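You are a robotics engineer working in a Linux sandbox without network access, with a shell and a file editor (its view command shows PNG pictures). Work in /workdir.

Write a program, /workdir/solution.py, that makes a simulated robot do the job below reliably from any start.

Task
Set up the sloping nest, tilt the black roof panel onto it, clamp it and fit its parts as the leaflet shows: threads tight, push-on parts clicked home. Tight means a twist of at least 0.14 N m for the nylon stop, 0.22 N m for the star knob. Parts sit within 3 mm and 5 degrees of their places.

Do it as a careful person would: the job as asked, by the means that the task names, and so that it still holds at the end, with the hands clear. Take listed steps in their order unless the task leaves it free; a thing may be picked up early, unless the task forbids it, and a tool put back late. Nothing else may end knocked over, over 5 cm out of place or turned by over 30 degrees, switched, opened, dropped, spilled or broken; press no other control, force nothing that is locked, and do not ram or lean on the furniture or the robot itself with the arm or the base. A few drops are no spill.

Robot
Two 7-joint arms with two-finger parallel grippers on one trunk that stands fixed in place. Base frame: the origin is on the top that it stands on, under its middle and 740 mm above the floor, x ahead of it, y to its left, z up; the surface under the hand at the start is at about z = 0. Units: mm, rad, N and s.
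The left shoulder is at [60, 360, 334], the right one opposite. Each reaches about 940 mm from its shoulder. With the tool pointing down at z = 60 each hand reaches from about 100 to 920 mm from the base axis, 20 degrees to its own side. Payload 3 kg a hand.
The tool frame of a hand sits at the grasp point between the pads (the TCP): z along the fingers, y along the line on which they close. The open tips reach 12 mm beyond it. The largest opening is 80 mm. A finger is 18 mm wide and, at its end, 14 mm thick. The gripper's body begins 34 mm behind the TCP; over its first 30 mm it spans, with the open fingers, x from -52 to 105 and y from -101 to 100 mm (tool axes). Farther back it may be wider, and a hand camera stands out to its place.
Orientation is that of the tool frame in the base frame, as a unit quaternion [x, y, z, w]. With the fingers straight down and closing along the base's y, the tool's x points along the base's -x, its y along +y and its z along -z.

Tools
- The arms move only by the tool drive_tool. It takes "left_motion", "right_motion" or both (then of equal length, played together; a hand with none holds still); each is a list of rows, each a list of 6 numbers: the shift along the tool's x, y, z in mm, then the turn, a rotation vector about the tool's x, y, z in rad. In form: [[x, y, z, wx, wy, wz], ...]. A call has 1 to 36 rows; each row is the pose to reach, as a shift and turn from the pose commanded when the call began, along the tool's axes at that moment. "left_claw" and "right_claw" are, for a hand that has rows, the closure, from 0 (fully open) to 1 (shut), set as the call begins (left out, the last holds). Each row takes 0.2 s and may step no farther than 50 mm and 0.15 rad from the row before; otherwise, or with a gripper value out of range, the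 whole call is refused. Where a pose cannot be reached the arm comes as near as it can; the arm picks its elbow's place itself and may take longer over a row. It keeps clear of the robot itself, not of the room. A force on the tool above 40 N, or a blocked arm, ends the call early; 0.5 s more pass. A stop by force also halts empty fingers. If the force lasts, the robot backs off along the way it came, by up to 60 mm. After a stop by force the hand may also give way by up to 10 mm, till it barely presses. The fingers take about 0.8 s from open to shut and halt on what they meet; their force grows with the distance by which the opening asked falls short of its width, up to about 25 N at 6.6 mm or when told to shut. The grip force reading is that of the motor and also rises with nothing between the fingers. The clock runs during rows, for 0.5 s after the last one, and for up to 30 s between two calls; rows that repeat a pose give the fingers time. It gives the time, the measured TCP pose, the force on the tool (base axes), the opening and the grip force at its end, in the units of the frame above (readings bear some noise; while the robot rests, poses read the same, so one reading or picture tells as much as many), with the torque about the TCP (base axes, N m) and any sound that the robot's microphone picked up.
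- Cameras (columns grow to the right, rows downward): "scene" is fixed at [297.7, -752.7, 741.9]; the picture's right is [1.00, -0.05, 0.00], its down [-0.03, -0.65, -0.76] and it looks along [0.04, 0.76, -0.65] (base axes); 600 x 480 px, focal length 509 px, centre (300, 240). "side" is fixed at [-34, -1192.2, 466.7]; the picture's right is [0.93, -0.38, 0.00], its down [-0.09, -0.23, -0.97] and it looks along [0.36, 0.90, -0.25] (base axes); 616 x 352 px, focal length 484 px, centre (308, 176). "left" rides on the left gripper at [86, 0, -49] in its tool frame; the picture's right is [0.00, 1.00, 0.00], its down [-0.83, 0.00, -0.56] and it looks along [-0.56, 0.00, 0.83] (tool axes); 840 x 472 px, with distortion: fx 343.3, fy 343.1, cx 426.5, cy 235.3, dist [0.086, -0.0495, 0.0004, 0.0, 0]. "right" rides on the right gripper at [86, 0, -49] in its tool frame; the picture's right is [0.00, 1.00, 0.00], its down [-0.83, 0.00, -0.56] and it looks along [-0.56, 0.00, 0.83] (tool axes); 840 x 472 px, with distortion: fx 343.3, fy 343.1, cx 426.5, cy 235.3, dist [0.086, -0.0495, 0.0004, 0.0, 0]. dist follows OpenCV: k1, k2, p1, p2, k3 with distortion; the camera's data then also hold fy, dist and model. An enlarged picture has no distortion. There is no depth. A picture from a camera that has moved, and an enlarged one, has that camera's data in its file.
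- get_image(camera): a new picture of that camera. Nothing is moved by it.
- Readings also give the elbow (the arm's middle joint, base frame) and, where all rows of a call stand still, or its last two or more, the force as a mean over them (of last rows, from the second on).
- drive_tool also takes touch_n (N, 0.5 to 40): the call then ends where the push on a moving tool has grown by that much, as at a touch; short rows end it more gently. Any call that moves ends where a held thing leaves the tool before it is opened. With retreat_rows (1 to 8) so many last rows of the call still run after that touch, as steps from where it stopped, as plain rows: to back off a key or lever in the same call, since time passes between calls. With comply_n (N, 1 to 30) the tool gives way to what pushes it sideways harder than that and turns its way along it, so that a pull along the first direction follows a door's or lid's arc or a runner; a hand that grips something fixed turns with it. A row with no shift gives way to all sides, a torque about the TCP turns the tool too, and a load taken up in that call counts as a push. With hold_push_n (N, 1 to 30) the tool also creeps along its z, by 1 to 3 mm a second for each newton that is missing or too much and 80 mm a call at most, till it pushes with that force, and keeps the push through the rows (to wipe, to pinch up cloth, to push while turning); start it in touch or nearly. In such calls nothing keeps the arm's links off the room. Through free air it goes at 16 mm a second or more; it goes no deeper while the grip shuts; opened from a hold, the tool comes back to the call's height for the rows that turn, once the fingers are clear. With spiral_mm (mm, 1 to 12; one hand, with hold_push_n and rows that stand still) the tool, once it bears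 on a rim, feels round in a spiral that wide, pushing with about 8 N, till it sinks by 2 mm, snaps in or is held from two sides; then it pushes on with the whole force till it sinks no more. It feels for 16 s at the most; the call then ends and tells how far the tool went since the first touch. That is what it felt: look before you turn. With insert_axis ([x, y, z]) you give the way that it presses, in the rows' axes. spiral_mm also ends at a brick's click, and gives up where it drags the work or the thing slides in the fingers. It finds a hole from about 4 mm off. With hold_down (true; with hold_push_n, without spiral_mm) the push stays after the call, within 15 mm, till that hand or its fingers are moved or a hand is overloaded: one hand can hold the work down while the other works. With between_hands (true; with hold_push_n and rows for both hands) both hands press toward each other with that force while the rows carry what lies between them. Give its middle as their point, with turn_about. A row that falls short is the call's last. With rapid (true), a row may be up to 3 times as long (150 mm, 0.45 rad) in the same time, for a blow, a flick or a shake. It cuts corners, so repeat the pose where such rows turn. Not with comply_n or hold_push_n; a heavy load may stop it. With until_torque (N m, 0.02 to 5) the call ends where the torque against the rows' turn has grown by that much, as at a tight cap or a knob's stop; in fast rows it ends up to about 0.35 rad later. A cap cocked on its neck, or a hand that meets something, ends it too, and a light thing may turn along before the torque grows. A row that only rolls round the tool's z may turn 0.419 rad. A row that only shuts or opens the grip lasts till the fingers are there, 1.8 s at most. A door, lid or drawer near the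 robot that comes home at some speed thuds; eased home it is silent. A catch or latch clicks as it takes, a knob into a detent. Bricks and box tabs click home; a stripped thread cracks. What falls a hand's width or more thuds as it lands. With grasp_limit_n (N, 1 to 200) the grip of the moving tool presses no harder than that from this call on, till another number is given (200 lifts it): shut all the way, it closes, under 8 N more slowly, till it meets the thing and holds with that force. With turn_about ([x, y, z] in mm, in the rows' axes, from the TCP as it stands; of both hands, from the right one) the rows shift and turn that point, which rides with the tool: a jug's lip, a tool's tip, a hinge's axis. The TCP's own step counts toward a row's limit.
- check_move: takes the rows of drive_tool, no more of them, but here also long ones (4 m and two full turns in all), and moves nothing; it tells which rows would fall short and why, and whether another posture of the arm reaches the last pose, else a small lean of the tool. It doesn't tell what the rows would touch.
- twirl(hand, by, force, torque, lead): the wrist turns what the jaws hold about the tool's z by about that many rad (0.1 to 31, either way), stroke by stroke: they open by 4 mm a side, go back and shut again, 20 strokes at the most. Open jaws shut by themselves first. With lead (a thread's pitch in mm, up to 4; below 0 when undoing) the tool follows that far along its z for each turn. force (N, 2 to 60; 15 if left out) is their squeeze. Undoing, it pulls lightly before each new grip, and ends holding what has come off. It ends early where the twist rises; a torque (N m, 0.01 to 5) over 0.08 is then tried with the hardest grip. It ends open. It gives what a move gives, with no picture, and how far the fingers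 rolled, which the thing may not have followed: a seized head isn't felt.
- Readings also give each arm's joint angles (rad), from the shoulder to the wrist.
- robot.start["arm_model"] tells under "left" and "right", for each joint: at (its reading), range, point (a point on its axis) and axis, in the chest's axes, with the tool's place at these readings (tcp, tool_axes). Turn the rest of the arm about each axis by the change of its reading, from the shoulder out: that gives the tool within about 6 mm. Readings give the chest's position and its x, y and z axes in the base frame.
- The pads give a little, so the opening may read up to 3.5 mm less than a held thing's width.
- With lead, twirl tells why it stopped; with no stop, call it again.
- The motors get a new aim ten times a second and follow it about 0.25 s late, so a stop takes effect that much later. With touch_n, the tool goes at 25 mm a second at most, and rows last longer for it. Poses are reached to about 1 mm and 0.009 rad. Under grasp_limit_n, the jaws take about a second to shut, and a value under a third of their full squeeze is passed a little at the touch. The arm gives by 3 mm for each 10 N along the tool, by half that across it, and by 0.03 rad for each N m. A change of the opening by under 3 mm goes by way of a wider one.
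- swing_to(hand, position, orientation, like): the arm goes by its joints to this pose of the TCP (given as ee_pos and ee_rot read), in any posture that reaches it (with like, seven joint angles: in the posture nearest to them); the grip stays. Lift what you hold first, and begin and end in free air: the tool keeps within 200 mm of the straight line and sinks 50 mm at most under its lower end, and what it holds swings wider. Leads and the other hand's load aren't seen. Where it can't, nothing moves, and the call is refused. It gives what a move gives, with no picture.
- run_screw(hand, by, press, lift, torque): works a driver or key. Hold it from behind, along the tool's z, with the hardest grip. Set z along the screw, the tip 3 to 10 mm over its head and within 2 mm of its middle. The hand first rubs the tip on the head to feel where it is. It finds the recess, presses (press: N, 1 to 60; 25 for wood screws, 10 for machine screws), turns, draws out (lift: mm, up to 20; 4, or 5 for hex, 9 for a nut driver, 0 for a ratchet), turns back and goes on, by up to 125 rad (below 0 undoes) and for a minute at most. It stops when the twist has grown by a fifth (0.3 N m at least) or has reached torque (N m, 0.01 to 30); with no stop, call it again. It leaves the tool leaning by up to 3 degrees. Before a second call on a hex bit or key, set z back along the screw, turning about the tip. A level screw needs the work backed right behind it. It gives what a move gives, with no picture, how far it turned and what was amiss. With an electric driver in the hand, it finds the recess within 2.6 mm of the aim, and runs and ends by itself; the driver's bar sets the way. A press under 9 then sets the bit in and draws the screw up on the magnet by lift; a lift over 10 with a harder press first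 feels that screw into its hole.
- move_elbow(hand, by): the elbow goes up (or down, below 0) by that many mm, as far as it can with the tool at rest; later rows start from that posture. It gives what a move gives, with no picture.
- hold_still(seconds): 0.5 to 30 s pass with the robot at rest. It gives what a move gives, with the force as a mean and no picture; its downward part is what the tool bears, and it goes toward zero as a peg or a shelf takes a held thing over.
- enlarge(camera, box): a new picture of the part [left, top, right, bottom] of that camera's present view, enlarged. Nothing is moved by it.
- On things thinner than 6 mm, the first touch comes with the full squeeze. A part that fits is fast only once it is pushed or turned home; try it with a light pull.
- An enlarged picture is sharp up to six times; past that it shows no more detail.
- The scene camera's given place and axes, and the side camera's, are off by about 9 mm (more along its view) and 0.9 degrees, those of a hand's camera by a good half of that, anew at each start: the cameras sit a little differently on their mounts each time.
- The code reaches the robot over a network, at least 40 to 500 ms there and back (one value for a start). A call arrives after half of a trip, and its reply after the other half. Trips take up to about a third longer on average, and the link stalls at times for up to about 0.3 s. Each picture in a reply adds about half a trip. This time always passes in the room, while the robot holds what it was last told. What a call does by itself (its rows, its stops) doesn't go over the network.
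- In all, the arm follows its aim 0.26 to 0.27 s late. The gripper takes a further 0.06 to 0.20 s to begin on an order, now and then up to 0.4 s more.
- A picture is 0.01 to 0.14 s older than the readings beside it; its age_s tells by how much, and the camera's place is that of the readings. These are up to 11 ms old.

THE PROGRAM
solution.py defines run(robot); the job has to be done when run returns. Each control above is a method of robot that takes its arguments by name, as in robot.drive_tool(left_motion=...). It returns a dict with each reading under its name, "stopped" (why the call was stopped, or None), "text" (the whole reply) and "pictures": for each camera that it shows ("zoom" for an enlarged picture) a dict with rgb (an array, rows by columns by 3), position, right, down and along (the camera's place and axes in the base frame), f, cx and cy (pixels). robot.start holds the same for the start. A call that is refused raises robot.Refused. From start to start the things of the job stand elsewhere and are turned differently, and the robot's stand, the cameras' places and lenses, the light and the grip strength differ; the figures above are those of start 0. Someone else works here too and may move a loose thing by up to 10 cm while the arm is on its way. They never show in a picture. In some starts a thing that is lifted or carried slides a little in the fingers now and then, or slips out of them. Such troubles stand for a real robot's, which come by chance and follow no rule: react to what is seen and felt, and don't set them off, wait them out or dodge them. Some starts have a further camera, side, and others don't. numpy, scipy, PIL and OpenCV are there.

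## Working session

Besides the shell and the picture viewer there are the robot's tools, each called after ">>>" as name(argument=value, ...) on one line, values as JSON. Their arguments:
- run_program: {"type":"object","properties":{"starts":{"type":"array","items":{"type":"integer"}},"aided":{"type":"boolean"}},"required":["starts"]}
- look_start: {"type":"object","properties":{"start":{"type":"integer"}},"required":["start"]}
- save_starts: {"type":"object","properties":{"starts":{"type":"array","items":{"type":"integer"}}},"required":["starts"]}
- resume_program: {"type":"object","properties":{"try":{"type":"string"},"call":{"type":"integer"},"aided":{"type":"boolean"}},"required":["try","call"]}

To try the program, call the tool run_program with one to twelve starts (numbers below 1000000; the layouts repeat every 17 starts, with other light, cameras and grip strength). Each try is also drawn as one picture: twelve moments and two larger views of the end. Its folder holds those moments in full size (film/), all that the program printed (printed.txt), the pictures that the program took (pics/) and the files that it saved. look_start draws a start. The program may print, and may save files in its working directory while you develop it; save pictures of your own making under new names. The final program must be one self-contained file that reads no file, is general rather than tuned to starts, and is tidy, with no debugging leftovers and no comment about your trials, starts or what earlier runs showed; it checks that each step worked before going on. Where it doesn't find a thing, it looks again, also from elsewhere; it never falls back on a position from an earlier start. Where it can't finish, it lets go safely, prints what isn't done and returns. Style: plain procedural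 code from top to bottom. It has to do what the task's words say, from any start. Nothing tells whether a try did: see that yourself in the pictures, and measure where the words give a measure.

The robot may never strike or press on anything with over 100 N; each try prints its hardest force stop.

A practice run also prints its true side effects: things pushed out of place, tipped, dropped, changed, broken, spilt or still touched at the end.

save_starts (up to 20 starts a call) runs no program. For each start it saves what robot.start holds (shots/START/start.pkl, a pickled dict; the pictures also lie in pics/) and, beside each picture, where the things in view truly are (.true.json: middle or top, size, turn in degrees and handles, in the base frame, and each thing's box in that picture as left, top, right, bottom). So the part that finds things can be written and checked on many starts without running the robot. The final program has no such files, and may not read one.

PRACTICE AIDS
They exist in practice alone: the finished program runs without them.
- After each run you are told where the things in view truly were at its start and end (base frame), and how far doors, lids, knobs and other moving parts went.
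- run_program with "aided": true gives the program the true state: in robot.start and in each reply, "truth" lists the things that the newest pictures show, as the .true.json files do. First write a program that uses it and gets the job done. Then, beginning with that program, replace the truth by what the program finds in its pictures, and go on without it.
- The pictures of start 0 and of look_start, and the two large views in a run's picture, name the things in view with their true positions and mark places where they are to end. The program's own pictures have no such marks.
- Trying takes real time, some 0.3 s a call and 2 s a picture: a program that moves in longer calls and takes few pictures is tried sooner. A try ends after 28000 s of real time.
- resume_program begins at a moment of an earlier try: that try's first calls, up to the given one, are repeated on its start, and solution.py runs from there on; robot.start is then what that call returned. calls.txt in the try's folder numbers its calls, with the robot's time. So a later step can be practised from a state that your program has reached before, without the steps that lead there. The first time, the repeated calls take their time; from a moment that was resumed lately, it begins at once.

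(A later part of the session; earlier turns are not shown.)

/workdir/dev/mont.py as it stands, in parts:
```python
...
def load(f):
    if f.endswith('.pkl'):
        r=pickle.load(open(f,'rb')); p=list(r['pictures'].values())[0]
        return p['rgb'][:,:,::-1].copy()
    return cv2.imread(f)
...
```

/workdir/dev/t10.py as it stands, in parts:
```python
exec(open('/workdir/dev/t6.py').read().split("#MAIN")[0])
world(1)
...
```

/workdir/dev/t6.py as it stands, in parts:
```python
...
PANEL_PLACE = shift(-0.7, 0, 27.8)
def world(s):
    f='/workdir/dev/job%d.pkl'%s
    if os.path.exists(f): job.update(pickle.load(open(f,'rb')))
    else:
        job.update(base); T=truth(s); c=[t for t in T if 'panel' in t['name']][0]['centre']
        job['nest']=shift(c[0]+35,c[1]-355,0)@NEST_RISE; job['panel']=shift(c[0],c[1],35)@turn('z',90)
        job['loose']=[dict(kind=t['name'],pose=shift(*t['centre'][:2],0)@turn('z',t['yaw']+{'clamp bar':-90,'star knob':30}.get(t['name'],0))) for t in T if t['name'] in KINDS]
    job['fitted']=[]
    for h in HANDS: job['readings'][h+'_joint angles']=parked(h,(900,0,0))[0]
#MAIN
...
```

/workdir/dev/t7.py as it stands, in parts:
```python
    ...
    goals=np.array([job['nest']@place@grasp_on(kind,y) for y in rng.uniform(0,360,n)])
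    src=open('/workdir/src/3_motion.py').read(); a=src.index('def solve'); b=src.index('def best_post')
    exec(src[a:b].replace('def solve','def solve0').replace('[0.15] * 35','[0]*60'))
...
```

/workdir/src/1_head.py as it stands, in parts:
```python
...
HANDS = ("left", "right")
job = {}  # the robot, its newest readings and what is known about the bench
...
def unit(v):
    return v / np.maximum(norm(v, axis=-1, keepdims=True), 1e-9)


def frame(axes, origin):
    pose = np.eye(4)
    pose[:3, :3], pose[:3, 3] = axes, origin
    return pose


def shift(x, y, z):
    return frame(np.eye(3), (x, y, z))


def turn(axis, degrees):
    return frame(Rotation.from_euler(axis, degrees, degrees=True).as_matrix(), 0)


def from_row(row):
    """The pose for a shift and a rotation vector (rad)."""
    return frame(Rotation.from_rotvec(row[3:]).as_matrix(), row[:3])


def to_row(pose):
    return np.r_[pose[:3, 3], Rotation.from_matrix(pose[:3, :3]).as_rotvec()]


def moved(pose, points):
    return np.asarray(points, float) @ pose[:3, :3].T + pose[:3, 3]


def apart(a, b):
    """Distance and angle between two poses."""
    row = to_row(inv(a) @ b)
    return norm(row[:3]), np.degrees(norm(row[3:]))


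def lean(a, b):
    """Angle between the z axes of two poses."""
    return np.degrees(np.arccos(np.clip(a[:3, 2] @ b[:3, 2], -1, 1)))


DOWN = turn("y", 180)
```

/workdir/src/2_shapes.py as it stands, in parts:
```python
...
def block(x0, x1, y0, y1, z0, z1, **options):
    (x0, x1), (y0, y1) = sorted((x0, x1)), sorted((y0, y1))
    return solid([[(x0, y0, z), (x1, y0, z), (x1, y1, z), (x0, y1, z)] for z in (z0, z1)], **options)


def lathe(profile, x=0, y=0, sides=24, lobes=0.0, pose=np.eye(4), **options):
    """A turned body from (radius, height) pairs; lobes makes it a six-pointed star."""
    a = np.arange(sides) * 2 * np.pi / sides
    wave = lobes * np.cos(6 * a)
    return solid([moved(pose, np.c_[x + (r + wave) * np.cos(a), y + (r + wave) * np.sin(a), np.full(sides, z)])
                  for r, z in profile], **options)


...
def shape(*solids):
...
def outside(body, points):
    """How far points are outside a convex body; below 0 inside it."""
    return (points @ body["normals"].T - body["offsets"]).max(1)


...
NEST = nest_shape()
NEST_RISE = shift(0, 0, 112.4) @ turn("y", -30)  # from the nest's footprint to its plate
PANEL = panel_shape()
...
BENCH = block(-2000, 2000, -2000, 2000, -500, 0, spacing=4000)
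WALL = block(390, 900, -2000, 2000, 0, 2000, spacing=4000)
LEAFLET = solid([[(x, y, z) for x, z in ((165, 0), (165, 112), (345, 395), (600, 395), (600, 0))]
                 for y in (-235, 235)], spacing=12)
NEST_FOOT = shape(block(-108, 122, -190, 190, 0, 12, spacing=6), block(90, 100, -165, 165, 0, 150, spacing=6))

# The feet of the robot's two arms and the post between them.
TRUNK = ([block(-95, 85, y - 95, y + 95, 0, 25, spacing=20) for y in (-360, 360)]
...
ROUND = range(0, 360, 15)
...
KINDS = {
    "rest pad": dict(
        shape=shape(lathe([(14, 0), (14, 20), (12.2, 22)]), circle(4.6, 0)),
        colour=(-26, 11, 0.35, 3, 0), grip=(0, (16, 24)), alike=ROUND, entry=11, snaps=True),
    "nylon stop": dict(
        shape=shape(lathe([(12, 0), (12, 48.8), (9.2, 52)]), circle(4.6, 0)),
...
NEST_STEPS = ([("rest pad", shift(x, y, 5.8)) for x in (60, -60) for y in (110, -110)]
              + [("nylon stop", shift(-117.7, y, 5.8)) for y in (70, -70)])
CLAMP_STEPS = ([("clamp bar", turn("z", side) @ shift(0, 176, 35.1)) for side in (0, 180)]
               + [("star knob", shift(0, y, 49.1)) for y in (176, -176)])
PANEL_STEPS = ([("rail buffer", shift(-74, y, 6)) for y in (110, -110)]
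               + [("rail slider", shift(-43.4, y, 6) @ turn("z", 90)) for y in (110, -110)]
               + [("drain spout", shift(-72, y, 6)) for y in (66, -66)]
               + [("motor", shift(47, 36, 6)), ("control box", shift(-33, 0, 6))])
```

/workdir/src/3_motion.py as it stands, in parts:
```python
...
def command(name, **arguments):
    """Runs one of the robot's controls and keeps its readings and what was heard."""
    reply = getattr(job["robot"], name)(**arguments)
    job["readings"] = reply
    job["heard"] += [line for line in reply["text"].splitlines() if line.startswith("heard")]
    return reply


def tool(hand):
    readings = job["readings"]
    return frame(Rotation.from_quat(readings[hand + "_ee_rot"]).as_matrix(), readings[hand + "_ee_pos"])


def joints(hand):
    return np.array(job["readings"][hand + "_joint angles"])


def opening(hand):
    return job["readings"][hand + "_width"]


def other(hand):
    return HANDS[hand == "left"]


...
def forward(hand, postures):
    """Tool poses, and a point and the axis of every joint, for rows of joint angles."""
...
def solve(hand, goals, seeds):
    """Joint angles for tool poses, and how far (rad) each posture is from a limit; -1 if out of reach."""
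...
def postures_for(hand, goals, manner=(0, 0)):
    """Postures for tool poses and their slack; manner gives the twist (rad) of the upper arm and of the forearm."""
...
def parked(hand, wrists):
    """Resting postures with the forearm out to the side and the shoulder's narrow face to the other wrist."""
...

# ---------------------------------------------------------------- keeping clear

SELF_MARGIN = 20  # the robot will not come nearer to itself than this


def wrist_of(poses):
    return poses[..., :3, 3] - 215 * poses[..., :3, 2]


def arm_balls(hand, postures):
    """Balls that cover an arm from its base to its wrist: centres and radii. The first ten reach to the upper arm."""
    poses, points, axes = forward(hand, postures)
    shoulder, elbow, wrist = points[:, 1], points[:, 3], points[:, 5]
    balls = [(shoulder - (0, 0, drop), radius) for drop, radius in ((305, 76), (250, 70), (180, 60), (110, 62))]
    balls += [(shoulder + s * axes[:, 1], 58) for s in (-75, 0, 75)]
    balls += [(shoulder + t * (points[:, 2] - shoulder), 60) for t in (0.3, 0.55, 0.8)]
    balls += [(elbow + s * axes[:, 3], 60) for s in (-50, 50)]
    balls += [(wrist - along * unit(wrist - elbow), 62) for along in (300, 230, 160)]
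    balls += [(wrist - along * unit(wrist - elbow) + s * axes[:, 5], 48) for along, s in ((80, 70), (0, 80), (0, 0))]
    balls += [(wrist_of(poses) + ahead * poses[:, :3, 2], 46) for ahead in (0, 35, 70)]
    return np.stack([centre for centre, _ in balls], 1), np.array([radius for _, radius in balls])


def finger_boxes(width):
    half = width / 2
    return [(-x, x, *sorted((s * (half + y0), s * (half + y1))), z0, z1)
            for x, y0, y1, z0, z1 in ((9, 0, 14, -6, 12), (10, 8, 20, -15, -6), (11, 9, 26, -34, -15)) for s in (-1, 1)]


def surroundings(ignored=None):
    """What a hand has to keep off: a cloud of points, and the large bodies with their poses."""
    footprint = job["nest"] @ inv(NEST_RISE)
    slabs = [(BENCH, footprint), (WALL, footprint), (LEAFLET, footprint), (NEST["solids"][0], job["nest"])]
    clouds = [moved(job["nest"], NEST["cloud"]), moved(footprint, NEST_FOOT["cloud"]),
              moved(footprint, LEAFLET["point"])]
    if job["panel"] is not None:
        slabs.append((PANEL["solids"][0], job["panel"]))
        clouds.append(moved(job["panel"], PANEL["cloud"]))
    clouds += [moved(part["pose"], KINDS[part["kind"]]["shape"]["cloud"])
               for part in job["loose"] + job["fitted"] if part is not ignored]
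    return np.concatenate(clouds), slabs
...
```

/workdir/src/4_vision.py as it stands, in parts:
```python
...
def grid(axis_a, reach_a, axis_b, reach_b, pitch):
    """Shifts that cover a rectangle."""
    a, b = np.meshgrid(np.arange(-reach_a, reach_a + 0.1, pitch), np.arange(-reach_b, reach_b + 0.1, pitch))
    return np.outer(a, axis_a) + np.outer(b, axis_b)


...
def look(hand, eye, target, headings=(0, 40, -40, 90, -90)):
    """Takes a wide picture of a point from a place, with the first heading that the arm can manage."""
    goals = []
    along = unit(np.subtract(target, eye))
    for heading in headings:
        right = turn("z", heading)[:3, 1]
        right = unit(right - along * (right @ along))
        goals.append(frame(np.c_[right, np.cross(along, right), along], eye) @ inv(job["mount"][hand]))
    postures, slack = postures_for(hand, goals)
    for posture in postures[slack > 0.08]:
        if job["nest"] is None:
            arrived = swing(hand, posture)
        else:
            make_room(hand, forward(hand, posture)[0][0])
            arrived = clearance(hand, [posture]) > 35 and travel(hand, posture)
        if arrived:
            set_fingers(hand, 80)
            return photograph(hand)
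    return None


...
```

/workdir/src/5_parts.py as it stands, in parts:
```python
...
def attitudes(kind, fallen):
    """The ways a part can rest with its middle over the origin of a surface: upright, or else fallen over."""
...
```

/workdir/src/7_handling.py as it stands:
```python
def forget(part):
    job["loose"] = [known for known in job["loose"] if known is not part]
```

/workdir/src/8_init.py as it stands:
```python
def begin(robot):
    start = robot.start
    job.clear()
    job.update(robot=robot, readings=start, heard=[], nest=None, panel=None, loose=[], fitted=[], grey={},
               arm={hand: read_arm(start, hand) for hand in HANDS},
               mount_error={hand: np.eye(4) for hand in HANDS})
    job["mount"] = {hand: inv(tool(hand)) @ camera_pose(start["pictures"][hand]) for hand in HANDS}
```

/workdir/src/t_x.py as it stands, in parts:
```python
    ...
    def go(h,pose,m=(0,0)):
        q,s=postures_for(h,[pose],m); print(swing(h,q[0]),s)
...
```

View /workdir/v/a.png

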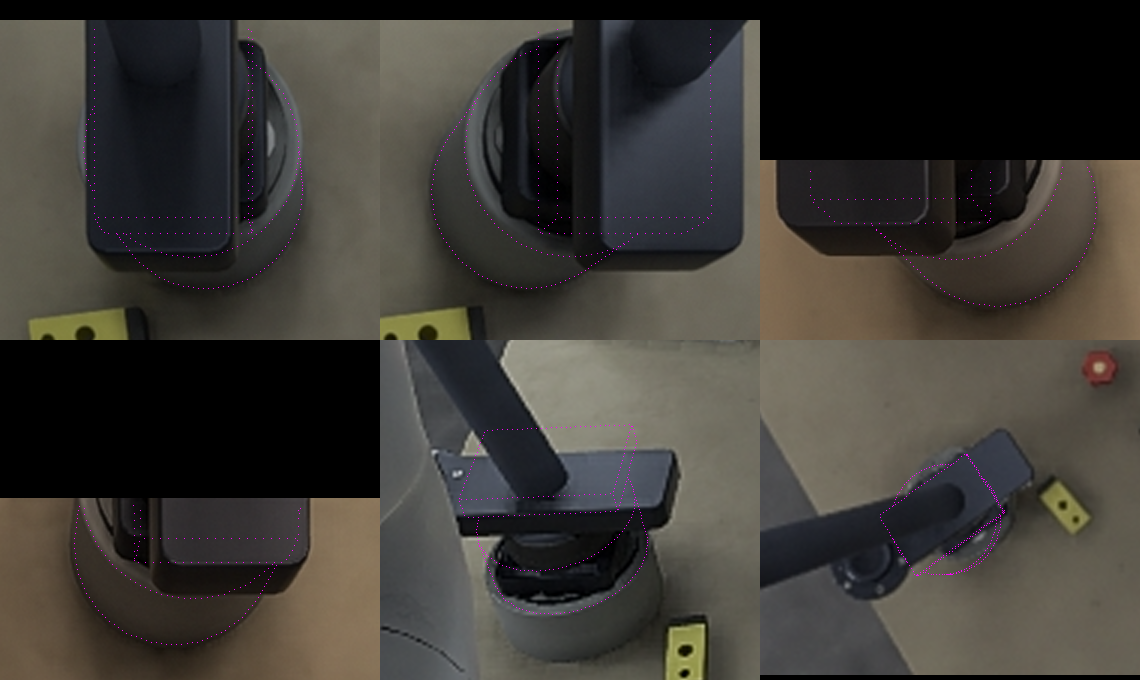

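```bash
cd /workdir && python - <<'EOF'
s=open('src/2_shapes.py').read()
a=s.index("# The feet of the robot's two arms"); b=s.index("ROUND = ")
s=s[:a]+'''# The foot of the robot's post, and the columns of its two arms.
POST = shape(lathe([(48, 0), (48, 40)], spacing=6), block(-60, 60, -28, 28, 88, 112, spacing=6))
TRUNK = [*POST["solids"], *[block(-95, 85, y - 95, y + 95, 0, 25, spacing=20) for y in (-360, 360)],
         *[lathe([(72, 0), (58, 400)], 60, y, 12, spacing=20) for y in (-360, 360)]]

# Balls (x, y, z, radius) round the post and the columns, which the robot will not enter.
KEPT_FREE = np.array([(4 - 0.31 * z, 0, z, 52) for z in range(0, 700, 50)]
                     + [(60, y, z, r) for y in (-360, 360) for z, r in ((30, 99), (85, 99), (135, 99), (230, 72))])
SELF_MARGIN = 14  # how near the robot lets its moving links come to each other

# Tool frame: the gripper's body, wrist and its nose, counterweight, camera and camera boom as x, y and z ranges.
HAND_BODY = [(-20, 20, -102, 102, -108, -34), (-44, 44, -30, 30, -165, -104), (-27, 27, -88, 88, -158, -104),
             (-52, -20, -18, 18, -92, -54), (66, 105, -17, 17, -94, -56), (20, 70, -8, 8, -104, -74)]

'''+s[b:]
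open('src/2_shapes.py','w').write(s)

s=open('src/3_motion.py').read()
a=s.index("# ---------------------------------------------------------------- keeping clear")
s=s[:a]+'''# ---------------------------------------------------------------- keeping clear

def wrist_of(poses):
    return poses[..., :3, 3] - 215 * poses[..., :3, 2]


def arm_balls(hand, postures):
    """Balls that cover an arm's moving links: centres and radii. The first six are the shoulder and upper arm."""
    poses, points, axes = forward(hand, postures)
    shoulder, elbow, wrist = points[:, 1], points[:, 3], points[:, 5]
    balls = [(shoulder + s * axes[:, 1], 58) for s in (-75, 0, 75)]
    balls += [(shoulder + t * (points[:, 2] - shoulder), 60) for t in (0.3, 0.55, 0.8)]
    balls += [(elbow + s * axes[:, 3], 60) for s in (-50, 50)]
    balls += [(wrist - along * unit(wrist - elbow), 62) for along in (300, 230, 160)]
    balls += [(wrist - along * unit(wrist - elbow) + s * axes[:, 5], 48) for along, s in ((80, 70), (0, 80), (0, 0))]
    balls += [(wrist_of(poses) + ahead * poses[:, :3, 2], 46) for ahead in (0, 35, 70)]
    return np.stack([centre for centre, _ in balls], 1), np.array([radius for _, radius in balls])


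def finger_boxes(width):
    sections = ((9, 0, 14, -6, 12), (10, 8, 20, -15, -6), (11, 9, 26, -34, -15))
    return [(-x, x, *sorted((s * (width / 2 + y0), s * (width / 2 + y1))), z0, z1)
            for x, y0, y1, z0, z1 in sections for s in (-1, 1)]


def surroundings(ignored=None):
    """What a hand has to keep off: a cloud of points, and the large bodies with their poses."""
    footprint = job["nest"] @ inv(NEST_RISE)
    slabs = [(BENCH, footprint), (WALL, footprint), (LEAFLET, footprint), (NEST["solids"][0], job["nest"])]
    clouds = [moved(job["nest"], NEST["cloud"]), moved(footprint, NEST_FOOT["cloud"]),
              moved(footprint, LEAFLET["point"]), POST["cloud"]]
    if job["panel"] is not None:
        slabs.append((PANEL["solids"][0], job["panel"]))
        clouds.append(moved(job["panel"], PANEL["cloud"]))
    clouds += [moved(part["pose"], KINDS[part["kind"]]["shape"]["cloud"])
               for part in job["loose"] + job["fitted"] if part is not ignored]
    return np.concatenate(clouds), [(slab, inv(pose)) for slab, pose in slabs]


def box_gaps(boxes, points):
    """Distances from boxes, given as x, y and z ranges, to points."""
    boxes = np.array(boxes, float)[:, None]
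    return norm(np.maximum(np.maximum(boxes[..., 0::2] - points, points - boxes[..., 1::2]), 0), axis=2)


def hand_gap(pose, width, around, load=None, tips=1.0):
    """The least gap from a hand and its load to the surroundings; gaps at the fingertips count tips times."""
    cloud, slabs = around
    boxes = np.array(finger_boxes(width) + HAND_BODY + ([] if load is None else [load]), float)
    corners = moved(pose, boxes[:, [(x, y, z) for x in (0, 1) for y in (2, 3) for z in (4, 5)]].reshape(-1, 3))
    points = moved(inv(pose), cloud)
    gaps = box_gaps(boxes, points[(np.abs(points - (25, 0, -55)) < (110, 125, 125)).all(1)]).min(1, initial=99)
    for slab, into_slab in slabs:
        gaps = np.minimum(gaps, outside(slab, moved(into_slab, corners)).reshape(-1, 8).min(1))
    to_trunk = box_gaps(boxes, moved(inv(pose), KEPT_FREE[:, :3])) - KEPT_FREE[:, 3]
    return min(tips * gaps[:2].min(), gaps[2:].min(), to_trunk.min())


def arm_gaps(hand, postures, others, around):
    """For each posture, the least gap from the arm to the robot and the large bodies, and from its hand to the arms."""
    centres, radii = arm_balls(hand, postures)
    links = np.broadcast_to(arm_balls(other(hand), others)[0], centres.shape)
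    rest = np.concatenate([links, np.tile(KEPT_FREE[:, :3], (len(centres), 1, 1))], 1)
    rest_radii = np.r_[radii + SELF_MARGIN, KEPT_FREE[:, 3]]
    gaps = (norm(centres[:, 6:, None] - rest[:, None], axis=3) - radii[6:, None] - rest_radii).min((1, 2))
    for slab, into_slab in around[1]:
        above = outside(slab, moved(into_slab, centres[:, 6:].reshape(-1, 3)))
        gaps = np.minimum(gaps, (above.reshape(len(centres), -1) - radii[6:]).min(1))
    for i, pose in enumerate(forward(hand, postures)[0]):
        arms = moved(inv(pose), np.concatenate([centres[i, :6], links[i]]))
        to_arms = box_gaps(finger_boxes(60) + HAND_BODY, arms) - np.r_[radii[:6], radii] - SELF_MARGIN
        gaps[i] = min(gaps[i], to_arms.min())
    return gaps


def clearance(hand, postures, around, load=None):
    """For each posture of an arm, the least gap to anything."""
    return np.minimum(arm_gaps(hand, postures, joints(other(hand)), around),
                      [hand_gap(pose, opening(hand), around, load) for pose in forward(hand, postures)[0]])


def raised(hand, posture):
    """A posture with the tool higher up and at a comfortable distance from the shoulder."""
    pose, shoulder = forward(hand, posture)[0][0], job["arm"][hand]["point"][0]
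    out = (pose[:3, 3] - shoulder) * (1, 1, 0)
    goal = shift(*unit(out)[:2] * (np.clip(norm(out), 350, 680) - norm(out)), max(0, 300 - pose[2, 3])) @ pose
    return np.r_[solve(hand, [goal], [posture])[0][0, :6], posture[6]]


def plan_route(hand, goal, load):
    """Postures that lead an arm to a goal clear of everything, or None; it grows a tree of routes from either end."""
    arm, ends, around = job["arm"][hand], np.array([joints(hand), goal]), surroundings()
    tight = np.minimum(clearance(hand, ends, around, load), 40)
    above = np.array([raised(hand, end) for end in ends])

    def clear(a, b):
        passed = np.linspace(a, b, int(np.abs(a - b).max() / 0.04) + 3)
        away = np.abs(passed[:, None] - ends)[..., :6].max(2)
        wanted = np.minimum(22, (tight - 0.3 * np.abs(tight) - 1 + 20 * away).min(1))
        return all((clearance(hand, passed[some], around, load) >= wanted[some]).all()
                   for some in (slice(1, None, 5), slice(None)))

    def nearest(routes, posture):
        return min(routes, key=lambda route: norm((route[-1] - posture) * (1, 1, 1, 1, 0.6, 0.6, 0.4)))

    trees = [[[ends[0]]], [[ends[1]]]]
    for attempt in range(600):
        side = attempt % 2
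        aim = above[side] if attempt else ends[0]
        if attempt > 2:
            aim = job["dice"].dirichlet([0.4] * 4) @ np.r_[ends, above]
            aim += job["dice"].normal(size=7) * job["dice"].uniform(0.1, 0.9)
        route = nearest(trees[side], aim)
        step = np.clip(aim, arm["low"] + 0.06, arm["high"] - 0.06) - route[-1]
        route = route + [route[-1] + step / max(1, np.abs(step).max() / (0.4 if attempt > 2 else 2))]
        if clear(*route[-2:]):
            trees[side].append(route)
            onward = nearest(trees[1 - side], route[-1])
            if clear(route[-1], onward[-1]):
                stops, path = [ends[0]], (onward + route[::-1] if side else route + onward[::-1])[1:]
                while path:
                    far = next(i for i in reversed(range(len(path))) if i == 0 or clear(stops[-1], path[i]))
                    stops, path = stops + [path[far]], path[far + 1:]
                return stops[1:]
    return None


# ---------------------------------------------------------------- moving

def rows_through(hand, path):
    return {hand + "_motion": [to_row(inv(tool(hand)) @ pose).tolist() for pose in path]}


def line_to(hand, goal, pace):
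    """Poses on the straight way from the tool to a goal, at most pace mm apart."""
    row = to_row(inv(tool(hand)) @ goal)
    count = int(np.clip(np.ceil(max(norm(row[:3]), 330 * norm(row[3:])) / pace), 1, 36))
    return [tool(hand) @ from_row(row * (i + 1) / count) for i in range(count)]


def drive(hand, goal, pace=30, **options):
    """Drives the tool straight to a pose; tells whether it went all the way without a stop."""
    return not command("drive_tool", **rows_through(hand, line_to(hand, goal, pace)), **options)["stopped"]


def can_reach(hand, goal):
    return "fall short" not in job["robot"].check_move(**rows_through(hand, line_to(hand, goal, 15)))["text"]


def reach(hand, goal, within=0.7, pace=20, **options):
    """Drives to a pose and trims off what error is left; tells whether the tool got there."""
    for _ in range(5):
        distance, angle = apart(tool(hand), goal)
        if (distance < within and angle < max(0.6, within / 2)) or not drive(hand, goal, pace, **options):
            break
    return apart(tool(hand), goal)[0] < within + 1.5


def stay(hand, rows=1, **options):
    return command("drive_tool", **{hand + "_motion": [[0.0] * 6] * rows}, **options)


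def set_fingers(hand, width):
    return stay(hand, **{hand + "_claw": float(np.clip(1 - width / 80, 0, 1))})


def swing(hand, posture):
    """Moves an arm evenly in all joints to a posture; tells whether it got there."""
    if np.abs(posture - joints(hand))[:6].max() > 1.3 and not swing(hand, (posture + joints(hand)) / 2):
        return False
    goal = forward(hand, posture)[0][0]
    try:
        command("swing_to", hand=hand, position=goal[:3, 3].tolist(), like=posture.tolist(),
                orientation=Rotation.from_matrix(goal[:3, :3]).as_quat().tolist())
    except job["robot"].Refused:
        count = int(np.abs(posture - joints(hand)).sum() / 0.055) + 2
        path = forward(hand, np.linspace(joints(hand), posture, count))[0]
        for first in range(1, count, 36):
            if (apart(tool(hand), path[first - 1])[0] > 8
                    or command("drive_tool", **rows_through(hand, path[first:first + 36]))["stopped"]):
                break
    distance, angle = apart(tool(hand), goal)
    return distance < 10 and angle < 3


def holding(hand):
    return opening(hand) > 6 and job["readings"][hand + "_grip_force"] > 8


def travel(hand, posture, load=None):
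    """Takes an arm to a posture, clear of everything; tells whether it got there, and with its load."""
    for _ in range(2):
        route = plan_route(hand, posture, load)
        if route and all(swing(hand, stop) and (load is None or holding(hand)) for stop in route):
            return True
        if load is not None and not holding(hand):
            break
    return False


def make_room(hand, pose):
    """Parks the other arm where it is least in the way of this hand at a pose."""
    posture = parked(other(hand), wrist_of(pose))[0]
    if np.abs(joints(other(hand)) - posture).max() > 0.2 and not travel(other(hand), posture):
        raise RuntimeError(f"the {other(hand)} arm could not be moved aside")


def effort(hand, point):
    """How far a point is from a hand and from its shoulder, for choosing between the hands."""
    return 0.3 * norm(tool(hand)[:3, 3] - point) + max(450, norm((job["arm"][hand]["point"][0] - point)[:2]))


'''
open('src/3_motion.py','w').write(s)
s=open('src/4_vision.py').read()
s=s.replace("clearance(hand, [posture]) > 35","clearance(hand, [posture], surroundings())[0] > 25")
open('src/4_vision.py','w').write(s)
s=open('src/8_init.py').read()
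s=s.replace("grey={},","grey={},\n               failed=[], dice=np.random.default_rng(0),")
open('src/8_init.py','w').write(s)
EOF
cat > src/6_grasps.py <<'EOF'
# ---------------------------------------------------------------- planning a grasp

SPARE = 10  # how much wider than a part the fingers open
SPARE_CRAMPED = 6
# Twists of the upper arm and the forearm: relaxed, with the elbow swung aside, and with the wrist flipped over.
RELAXED = [(0, 0)]
SWUNG = RELAXED + [(0.7, 0), (1.3, 0), (-0.7, 0)]
CONTORTED = SWUNG + [(0, 2.6), (0.5, 2.6), (-0.5, -2.6)]


def hover(pose):
    """Where the tool waits and looks before it goes down to a pose on the bench."""
    return shift(0, 0, 40) @ pose @ shift(0, 0, -30)


def hover_over(kind, place):
    """Where a held part waits before it goes into its place."""
    return shift(0, 0, 25) @ place @ shift(0, 0, KINDS[kind]["entry"] + 10)


def grasp_on(kind, yaw=0, tilt=0, height=0):
    """The tool's pose in the frame of a part that it holds."""
    y, heights = KINDS[kind]["grip"]
    return shift(0, y, max(height, heights[0] + min(abs(tilt) / 7, 3))) @ turn("z", 90 + yaw) @ turn("y", 180 + tilt)


def load_box(kind, grasp):
    """The x, y and z ranges that a held part takes up in the tool's frame."""
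    points = moved(inv(grasp), KINDS[kind]["shape"]["point"])
    return np.c_[points.min(0), points.max(0)].ravel()


def width_of(kind, grasp):
    return np.ptp(load_box(kind, grasp)[2:4])


def off_bench(pose):
    """A tool pose lifted as far as the fingertips need to clear the bench."""
    return shift(0, 0, max(0, 2.5 - moved(pose, [(-9, 0, 12), (9, 0, 12)])[:, 2].min())) @ pose


def way_gap(goal, start, width, around):
    """The least gap that a hand leaves on its way in to a goal, up to 20 mm."""
    gap = 20
    for share in (0, 0.25, 0.6, 1):
        if gap > 1.5:
            gap = min(gap, hand_gap(goal + share * (start - goal), width, around, tips=2.5))
    return gap


def approaches(hand, goals, hovers, width, ignored=None, manners=SWUNG):
    """For ways in from hovering poses to goals: the posture to hover in, and the way's cost (inf if barred)."""
    goals, hovers, around = np.array(goals), np.array(hovers), surroundings(ignored)
    gaps = np.array([way_gap(goal, start, width, around) for goal, start in zip(goals, hovers)])
    best, costs = np.zeros((len(goals), 7)), np.full(len(goals), np.inf)
    for manner in manners:
        i = np.flatnonzero((gaps > 1.5) & (costs > 1.5))
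        if len(i):
            postures, slack = postures_for(hand, hovers[i], manner)
            finals, final_slack = solve(hand, goals[i], postures)
            others = parked(other(hand), wrist_of(goals[i]))
            room = np.minimum(arm_gaps(hand, postures, others, around), arm_gaps(hand, finals, others, around))
            slack = np.where(np.abs(finals - postures).max(1) < 0.8, np.minimum(slack, final_slack), -1)
            cost = (12 / np.clip(room, 1, 40) + 0.15 / np.clip(slack, 0.01, 0.5) + 0.8 * norm(manner)
                    + 0.05 * np.abs(postures - joints(hand)).max(1))
            better = (room > 1.5) & (slack > 0.04) & (cost < costs[i])
            best[i[better]], costs[i[better]] = postures[better], cost[better]
    return best, costs + 10 / np.maximum(gaps, 1)


def taking(hand, part, goals, width, manners=SWUNG):
    """The approaches to tool poses on the bench; those like one that has failed cost more."""
    postures, costs = approaches(hand, goals, [hover(goal) for goal in goals], width, part, manners)
    return postures, costs + [repeats(hand, goal) for goal in goals]


def placing(hand, kind, places, grasps):
    goals = [place @ grasp for place, grasp in zip(places, grasps)]
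    hovers = [hover_over(kind, place) @ grasp for place, grasp in zip(places, grasps)]
    postures, costs = approaches(hand, goals, hovers, width_of(kind, grasps[0]) + SPARE)
    return postures, costs + [repeats(hand, goal) for goal in goals]


def repeats(hand, goal):
    return sum(3 for by, pose in job["failed"] if by == hand and np.less(apart(goal, pose), (25, 22)).all())


def plan_direct(parts, place, most=10):
    """The best way, if any costs less than most, to take one of some parts straight to a place."""
    kind, best = parts[0]["kind"], None
    alike, heights = KINDS[kind]["alike"], KINDS[kind]["grip"][1]
    yaws = sorted({(yaw + flip) % 360 for yaw in alike for flip in (0, 180)})
    for tilt, height, hand in product((0, -15, 15, -30, 30), heights, HANDS):
        extra = abs(tilt) / 30 + 0.4 * heights.index(height) + effort(hand, place[:3, 3]) / 1000
        if most < extra + 3:
            continue
        grasps = [grasp_on(kind, yaw, tilt, height) for yaw in yaws]
        width = width_of(kind, grasps[0]) + SPARE
        ends = placing(hand, kind, [place] * len(yaws), grasps)[1]
        ends = extra + np.array([min(ends[yaws.index((yaw + step) % 360)] for step in alike) for yaw in yaws])
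        for part in parts:
            if part["pose"][2, 2] > 0.7 and ends.min() + 1.1 < most:
                postures, costs = taking(hand, part, [part["pose"] @ grasp for grasp in grasps], width)
                i = np.argmin(costs + ends)
                if costs[i] + ends[i] < most:
                    most = costs[i] + ends[i]
                    best = dict(part=part, hand=hand, grasp=grasps[i], skew=np.eye(4), width=width, posture=postures[i],
                                cost=most)
    return best


def plan_any(part):
    """The best way, if any, to take a part at all, as nearly from its top as can be.

    The search draws grasps at random, then again round those with the most room. A grasp's skew is how far
    the fingers are out of square with the part; they square it as they shut.
    """
    kind, best, least, around = part["kind"], None, np.inf, surroundings(part)
    alike, heights = KINDS[kind]["alike"], KINDS[kind]["grip"][1]
    tipped = 50 if part["pose"][2, 2] > 0.7 else 180
    low, high = np.array([(-tipped, tipped), (heights[0], heights[-1]), (-1, 1), (-9, 9), (-10, 10)]).T
    for crosswise in (0,) if alike is ROUND else (0, 90):
        yaws = [yaw + flip + crosswise for yaw in alike for flip in (0, 180)
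                if abs((part["pose"] @ grasp_on(kind, yaw + crosswise))[2, 1]) < 0.1]
        reach_along = 0.35 * np.abs(load_box(kind, grasp_on(kind, crosswise))[:2]).min()
        width = width_of(kind, grasp_on(kind, crosswise)) + SPARE_CRAMPED
        if not yaws or width > 80:
            continue
        tried, draws = [], np.c_[job["dice"].choice(yaws, 900), job["dice"].uniform(low, high, (900, 5))]
        for _ in range(3):
            for draw in draws:
                yaw, tilt, height, along, roll, twist = draw
                grasp = shift(*turn("z", yaw)[:3, 1] * along * reach_along) @ grasp_on(kind, yaw, tilt, height)
                goal, skew = off_bench(part["pose"] @ grasp), turn("xz", (roll, twist))
                if lean(goal, DOWN) < 55:
                    tried.append((way_gap(goal @ skew, hover(goal @ skew), width, around), draw, goal, skew))
            tried.sort(key=lambda entry: -min(entry[0], 6) + job["dice"].uniform())
            if len(tried) < 120 or tried[119][0] > 5:
                break
            draws = np.repeat([draw for _, draw, _, _ in tried[:60]], 10, 0)
            draws[:, 1:] = np.clip(job["dice"].normal(draws[:, 1:], (5, 1.5, 0.4, 3, 5)), low, high)
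        tried = tried[:120]
        for hand in HANDS if tried else ():
            postures, costs = taking(hand, part, [goal @ skew for _, _, goal, skew in tried], width, CONTORTED)
            costs += [np.abs(draw) @ (0, 0.05, 0.05, 0.5, 0.06, 0.04) for _, draw, _, _ in tried]
            i = np.argmin(costs)
            if costs[i] < least:
                least = costs[i]
                best = dict(part=part, hand=hand, grasp=inv(part["pose"]) @ tried[i][2], skew=tried[i][3], width=width,
                            posture=postures[i], cost=least, gap=tried[i][0], draw=tried[i][1])
    return best


def open_spots():
    """Some places on the bench, far apart, that have room around them and that both hands reach well."""
    spots, taken = grid((1, 0, 0), 240, (0, 1, 0), 420, 20) + (400, -120, 0), surroundings()[0] * (1, 1, 0)
    room = np.array([norm(taken - spot, axis=1).min() for spot in spots])
    x, y, _ = moved(NEST_RISE @ inv(job["nest"]), spots).T
    merit = np.where((room < 45) | ((x > -140) & (y > -240)), -np.inf, np.minimum(room, 120))
    for hand in HANDS:
        distance = norm(spots[:, :2] - job["arm"][hand]["point"][0, :2], axis=1)
        merit -= 0.7 * np.abs(distance - np.clip(distance, 340, 720))
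    chosen = []
    while len(chosen) < 5 and merit.max() > -np.inf:
        chosen.append(spots[merit.argmax()])
        merit[norm(spots - chosen[-1], axis=1) < 70] = -np.inf
    return chosen


def plan_rest(hand, kind, grasp, place):
    """Where to set a held part down for a better grasp, upright if it can be: its pose and a posture, or None."""
    fallback, spots, cloud = None, open_spots(), surroundings()[0]
    for poses in attitudes(kind, False) + attitudes(kind, True)[::-1]:
        for spot in spots:
            rests = [shift(*spot) @ turn("z", heading) @ poses[0] for heading in range(0, 360, 30)]
            postures, costs = taking(hand, None, [off_bench(rest @ grasp) for rest in rests], width_of(kind, grasp) + SPARE)
            usable = [i for i in np.argsort(costs)
                      if costs[i] < 8 and box_gaps([load_box(kind, np.eye(4))], moved(inv(rests[i]), cloud)).min() > 15]
            for i in usable[:1 if len(KINDS[kind]["alike"]) > 2 else None]:
                fallback = fallback or (rests[i], postures[i])
                if rests[i][2, 2] < 0.7 or plan_direct([dict(kind=kind, pose=rests[i])], place, 8):
                    return rests[i], postures[i]
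        if fallback:
            break
    return fallback


def plan_strokes(hand, kind, place):
    """The turns of a part about its stud, from as it is held, between which the hand has room to roll; or None."""
    arm, around, rolls = job["arm"][hand], surroundings(), np.arange(-180, 181, 15)
    goals = np.array([place @ turn("z", -roll) @ grasp_on(kind) for roll in rolls])
    seeds = joints(hand) + np.outer(np.radians(rolls), np.eye(7)[6]) * (arm["axis"][6] @ arm["tool"][:3, 2])
    postures, slack = solve(hand, goals, seeds)
    room = np.minimum(arm_gaps(hand, postures, joints(other(hand)), around),
                      [hand_gap(goal, width_of(kind, grasp_on(kind)) + SPARE, around, tips=2.5) for goal in goals])
    room = np.where(np.abs(postures - seeds)[:, 6] < 2, np.minimum(room, 60 * slack), -99)
    for least, steps in ((6, 8), (6, 4), (2, 4), (0, 2)):
        spans = [room[i:i + steps + 1].min() for i in range(len(rolls) - steps)]
        first = np.argmax(np.minimum(spans, 20) - np.abs(rolls[:-steps]) / 100)
        if spans[first] > least:
            return rolls[first], rolls[first + steps]
    return None


EOF
python - <<'EOF'
s=open('/workdir/dev/t6.py').read()
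s=s.replace("    job['fitted']=[]\n","    job.update(fitted=[],failed=[],dice=np.random.default_rng(0))\n")
s=s[:s.index('#MAIN')]+'''def go(hand,q,goal,w,load=None):
    job['readings'][hand+'_width']=w; t=''
    for h,p in ((other(hand),parked(other(hand),wrist_of(goal))[0]),(hand,q)):
        if np.abs(joints(h)-p).max()>(0.2 if h!=hand else 0):
            t0=time.time(); r=plan_route(h,p,load if h==hand else None); job['readings'][h+'_joint angles']=p
            t+='!NOROUTE'+h if r is None else '~%d/%.0fs'%(len(r),time.time()-t0) if len(r)>3 or time.time()-t0>3 else ''
    return t
#MAIN
for s in map(int,sys.argv[1:]):
    world(s)
    out=[]; t0=time.time()
    for steps in (NEST_STEPS,CLAMP_STEPS,PANEL_STEPS):
        if steps is CLAMP_STEPS: job['panel']=job['nest']@PANEL_PLACE
        for kind,place in steps:
            place=(job['panel'] if steps is PANEL_STEPS else job['nest'])@place
            txt=kind.split()[-1][:3]+':'
            for k in range(3):
                parts=[p for p in job['loose'] if p['kind']==kind]
                if not parts: break
                plan=plan_direct(parts,place); direct=bool(plan)
                plan=plan or next(filter(None,map(plan_any,parts)),None)
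                if not plan: txt+='NOPICK%s'%parts[0]['pose'][:2,3].round(); forget(parts[0]); break
                part,hand,grasp,q=(plan[k] for k in ('part','hand','grasp','posture'))
                txt+=go(hand,q,part['pose']@grasp,plan['width']); forget(part)
                txt+=hand[0].upper()+('%.0f'%lean(grasp,DOWN) if lean(grasp,DOWN)>1 else '')+('(%.0f)'%plan['cost'] if plan['cost']>7 else '')+('f' if abs(q[4])>2 else '')+('g%.1f'%plan['gap'] if not direct and plan['gap']<6 else '')
                if direct:
                    pl=[place@turn('z',a) for a in KINDS[kind]['alike']]; qs,c=placing(hand,kind,pl,[grasp]*len(pl)); i=c.argmin()
                    txt+=go(hand,qs[i],pl[i]@grasp,30,load_box(kind,grasp))
                    if 'torque' in KINDS[kind]:
                        y=np.degrees(np.arctan2(-grasp[1,1],-grasp[0,1])); st=plan_strokes(hand,kind,pl[i]@turn('z',y)@shift(0,0,5)); txt+='[%d,%d]'%st if st else '[NOSTROKE]'
                    break
                rest=plan_rest(hand,kind,grasp,place)
                if not rest: txt+='NOREST'; break
                txt+=go(hand,rest[1],rest[0]@grasp,30,load_box(kind,grasp))
                txt+='>%s'%rest[0][:2,3].round().astype(int); job['loose'].append(dict(kind=kind,pose=rest[0]))
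            else: txt+='FAIL'
            if not re.fullmatch(r'...:([LR]\\d*)?',txt): out.append(txt)
            job['fitted'].append(dict(kind=kind,pose=place))
    print(s,job['nest'][:2,3].round(),' '.join(out),'%.0fs'%(time.time()-t0),flush=True)
'''
open('/workdir/dev/t6.py','w').write(s)
EOF
export OMP_NUM_THREADS=1; (python dev/t6.py 7 5 9 10 > /tmp/a.txt 2>&1 &) ; python dev/t6.py 1 14 4 8; cat /tmp/a.txt
```

```text
1 [380. 200.] pad:L13(10)fg3.6~5/1s>[ 620 -140]R pad:R3>[ 620 -140]R sto:R15[0,60] sto:R[-105,15] bar:L30(8) kno:R15[-30,90] kno:L[-45,75] spo:R34(9)g2.3>[ 320 -140]R15 60s
14 [380. 200.] pad:R30(8) pad:L1(11)fg2.4~5/1s>[440 -80]R sto:R15[0,60] sto:R[-105,15] bar:R(8)~4/0s kno:R15[0,120] kno:L[0,120] mot:~4/0sR15 47s
4 [380. 100.] sto:R[-105,15] sto:L[0,120] bar:R30(8) bar:L>[160  21]R kno:R15[-90,30] kno:L30[-45,75] 39s
8 [430. 150.] sto:R[0,120] sto:L[0,120] kno:R[0,120] kno:L[0,120] 29s
7 [380. 200.] pad:R10>[ 500 -220]L pad:R31(8)g2.5>[ 500 -220]R pad:NOPICK[202. 414.] sto:R15[0,60] sto:R[0,120] kno:R30[-135,-15] kno:L15(7)[0,120] spo:R30f 53s
5 [430.  50.] sto:R[-105,15] sto:L[0,120] bar:L>[181  40]R bar:L50g5.3>[181  40]R kno:L15[0,120] kno:L[0,120] buf:~4/0sR30 46s
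9 [380. 100.] pad:R27g4.5>[ 480 -220]R sto:R[0,120] sto:R30[0,120] bar:R15f kno:R15f~4/1s[0,120] kno:L[0,120] spo:R30(8) 38s
10 [380. 100.] sto:R[0,120] sto:R30[0,120] bar:R30(8) bar:L8>[160   1]L kno:R15[-90,30] kno:L[0,120] buf:~4/0sR30 38s
```

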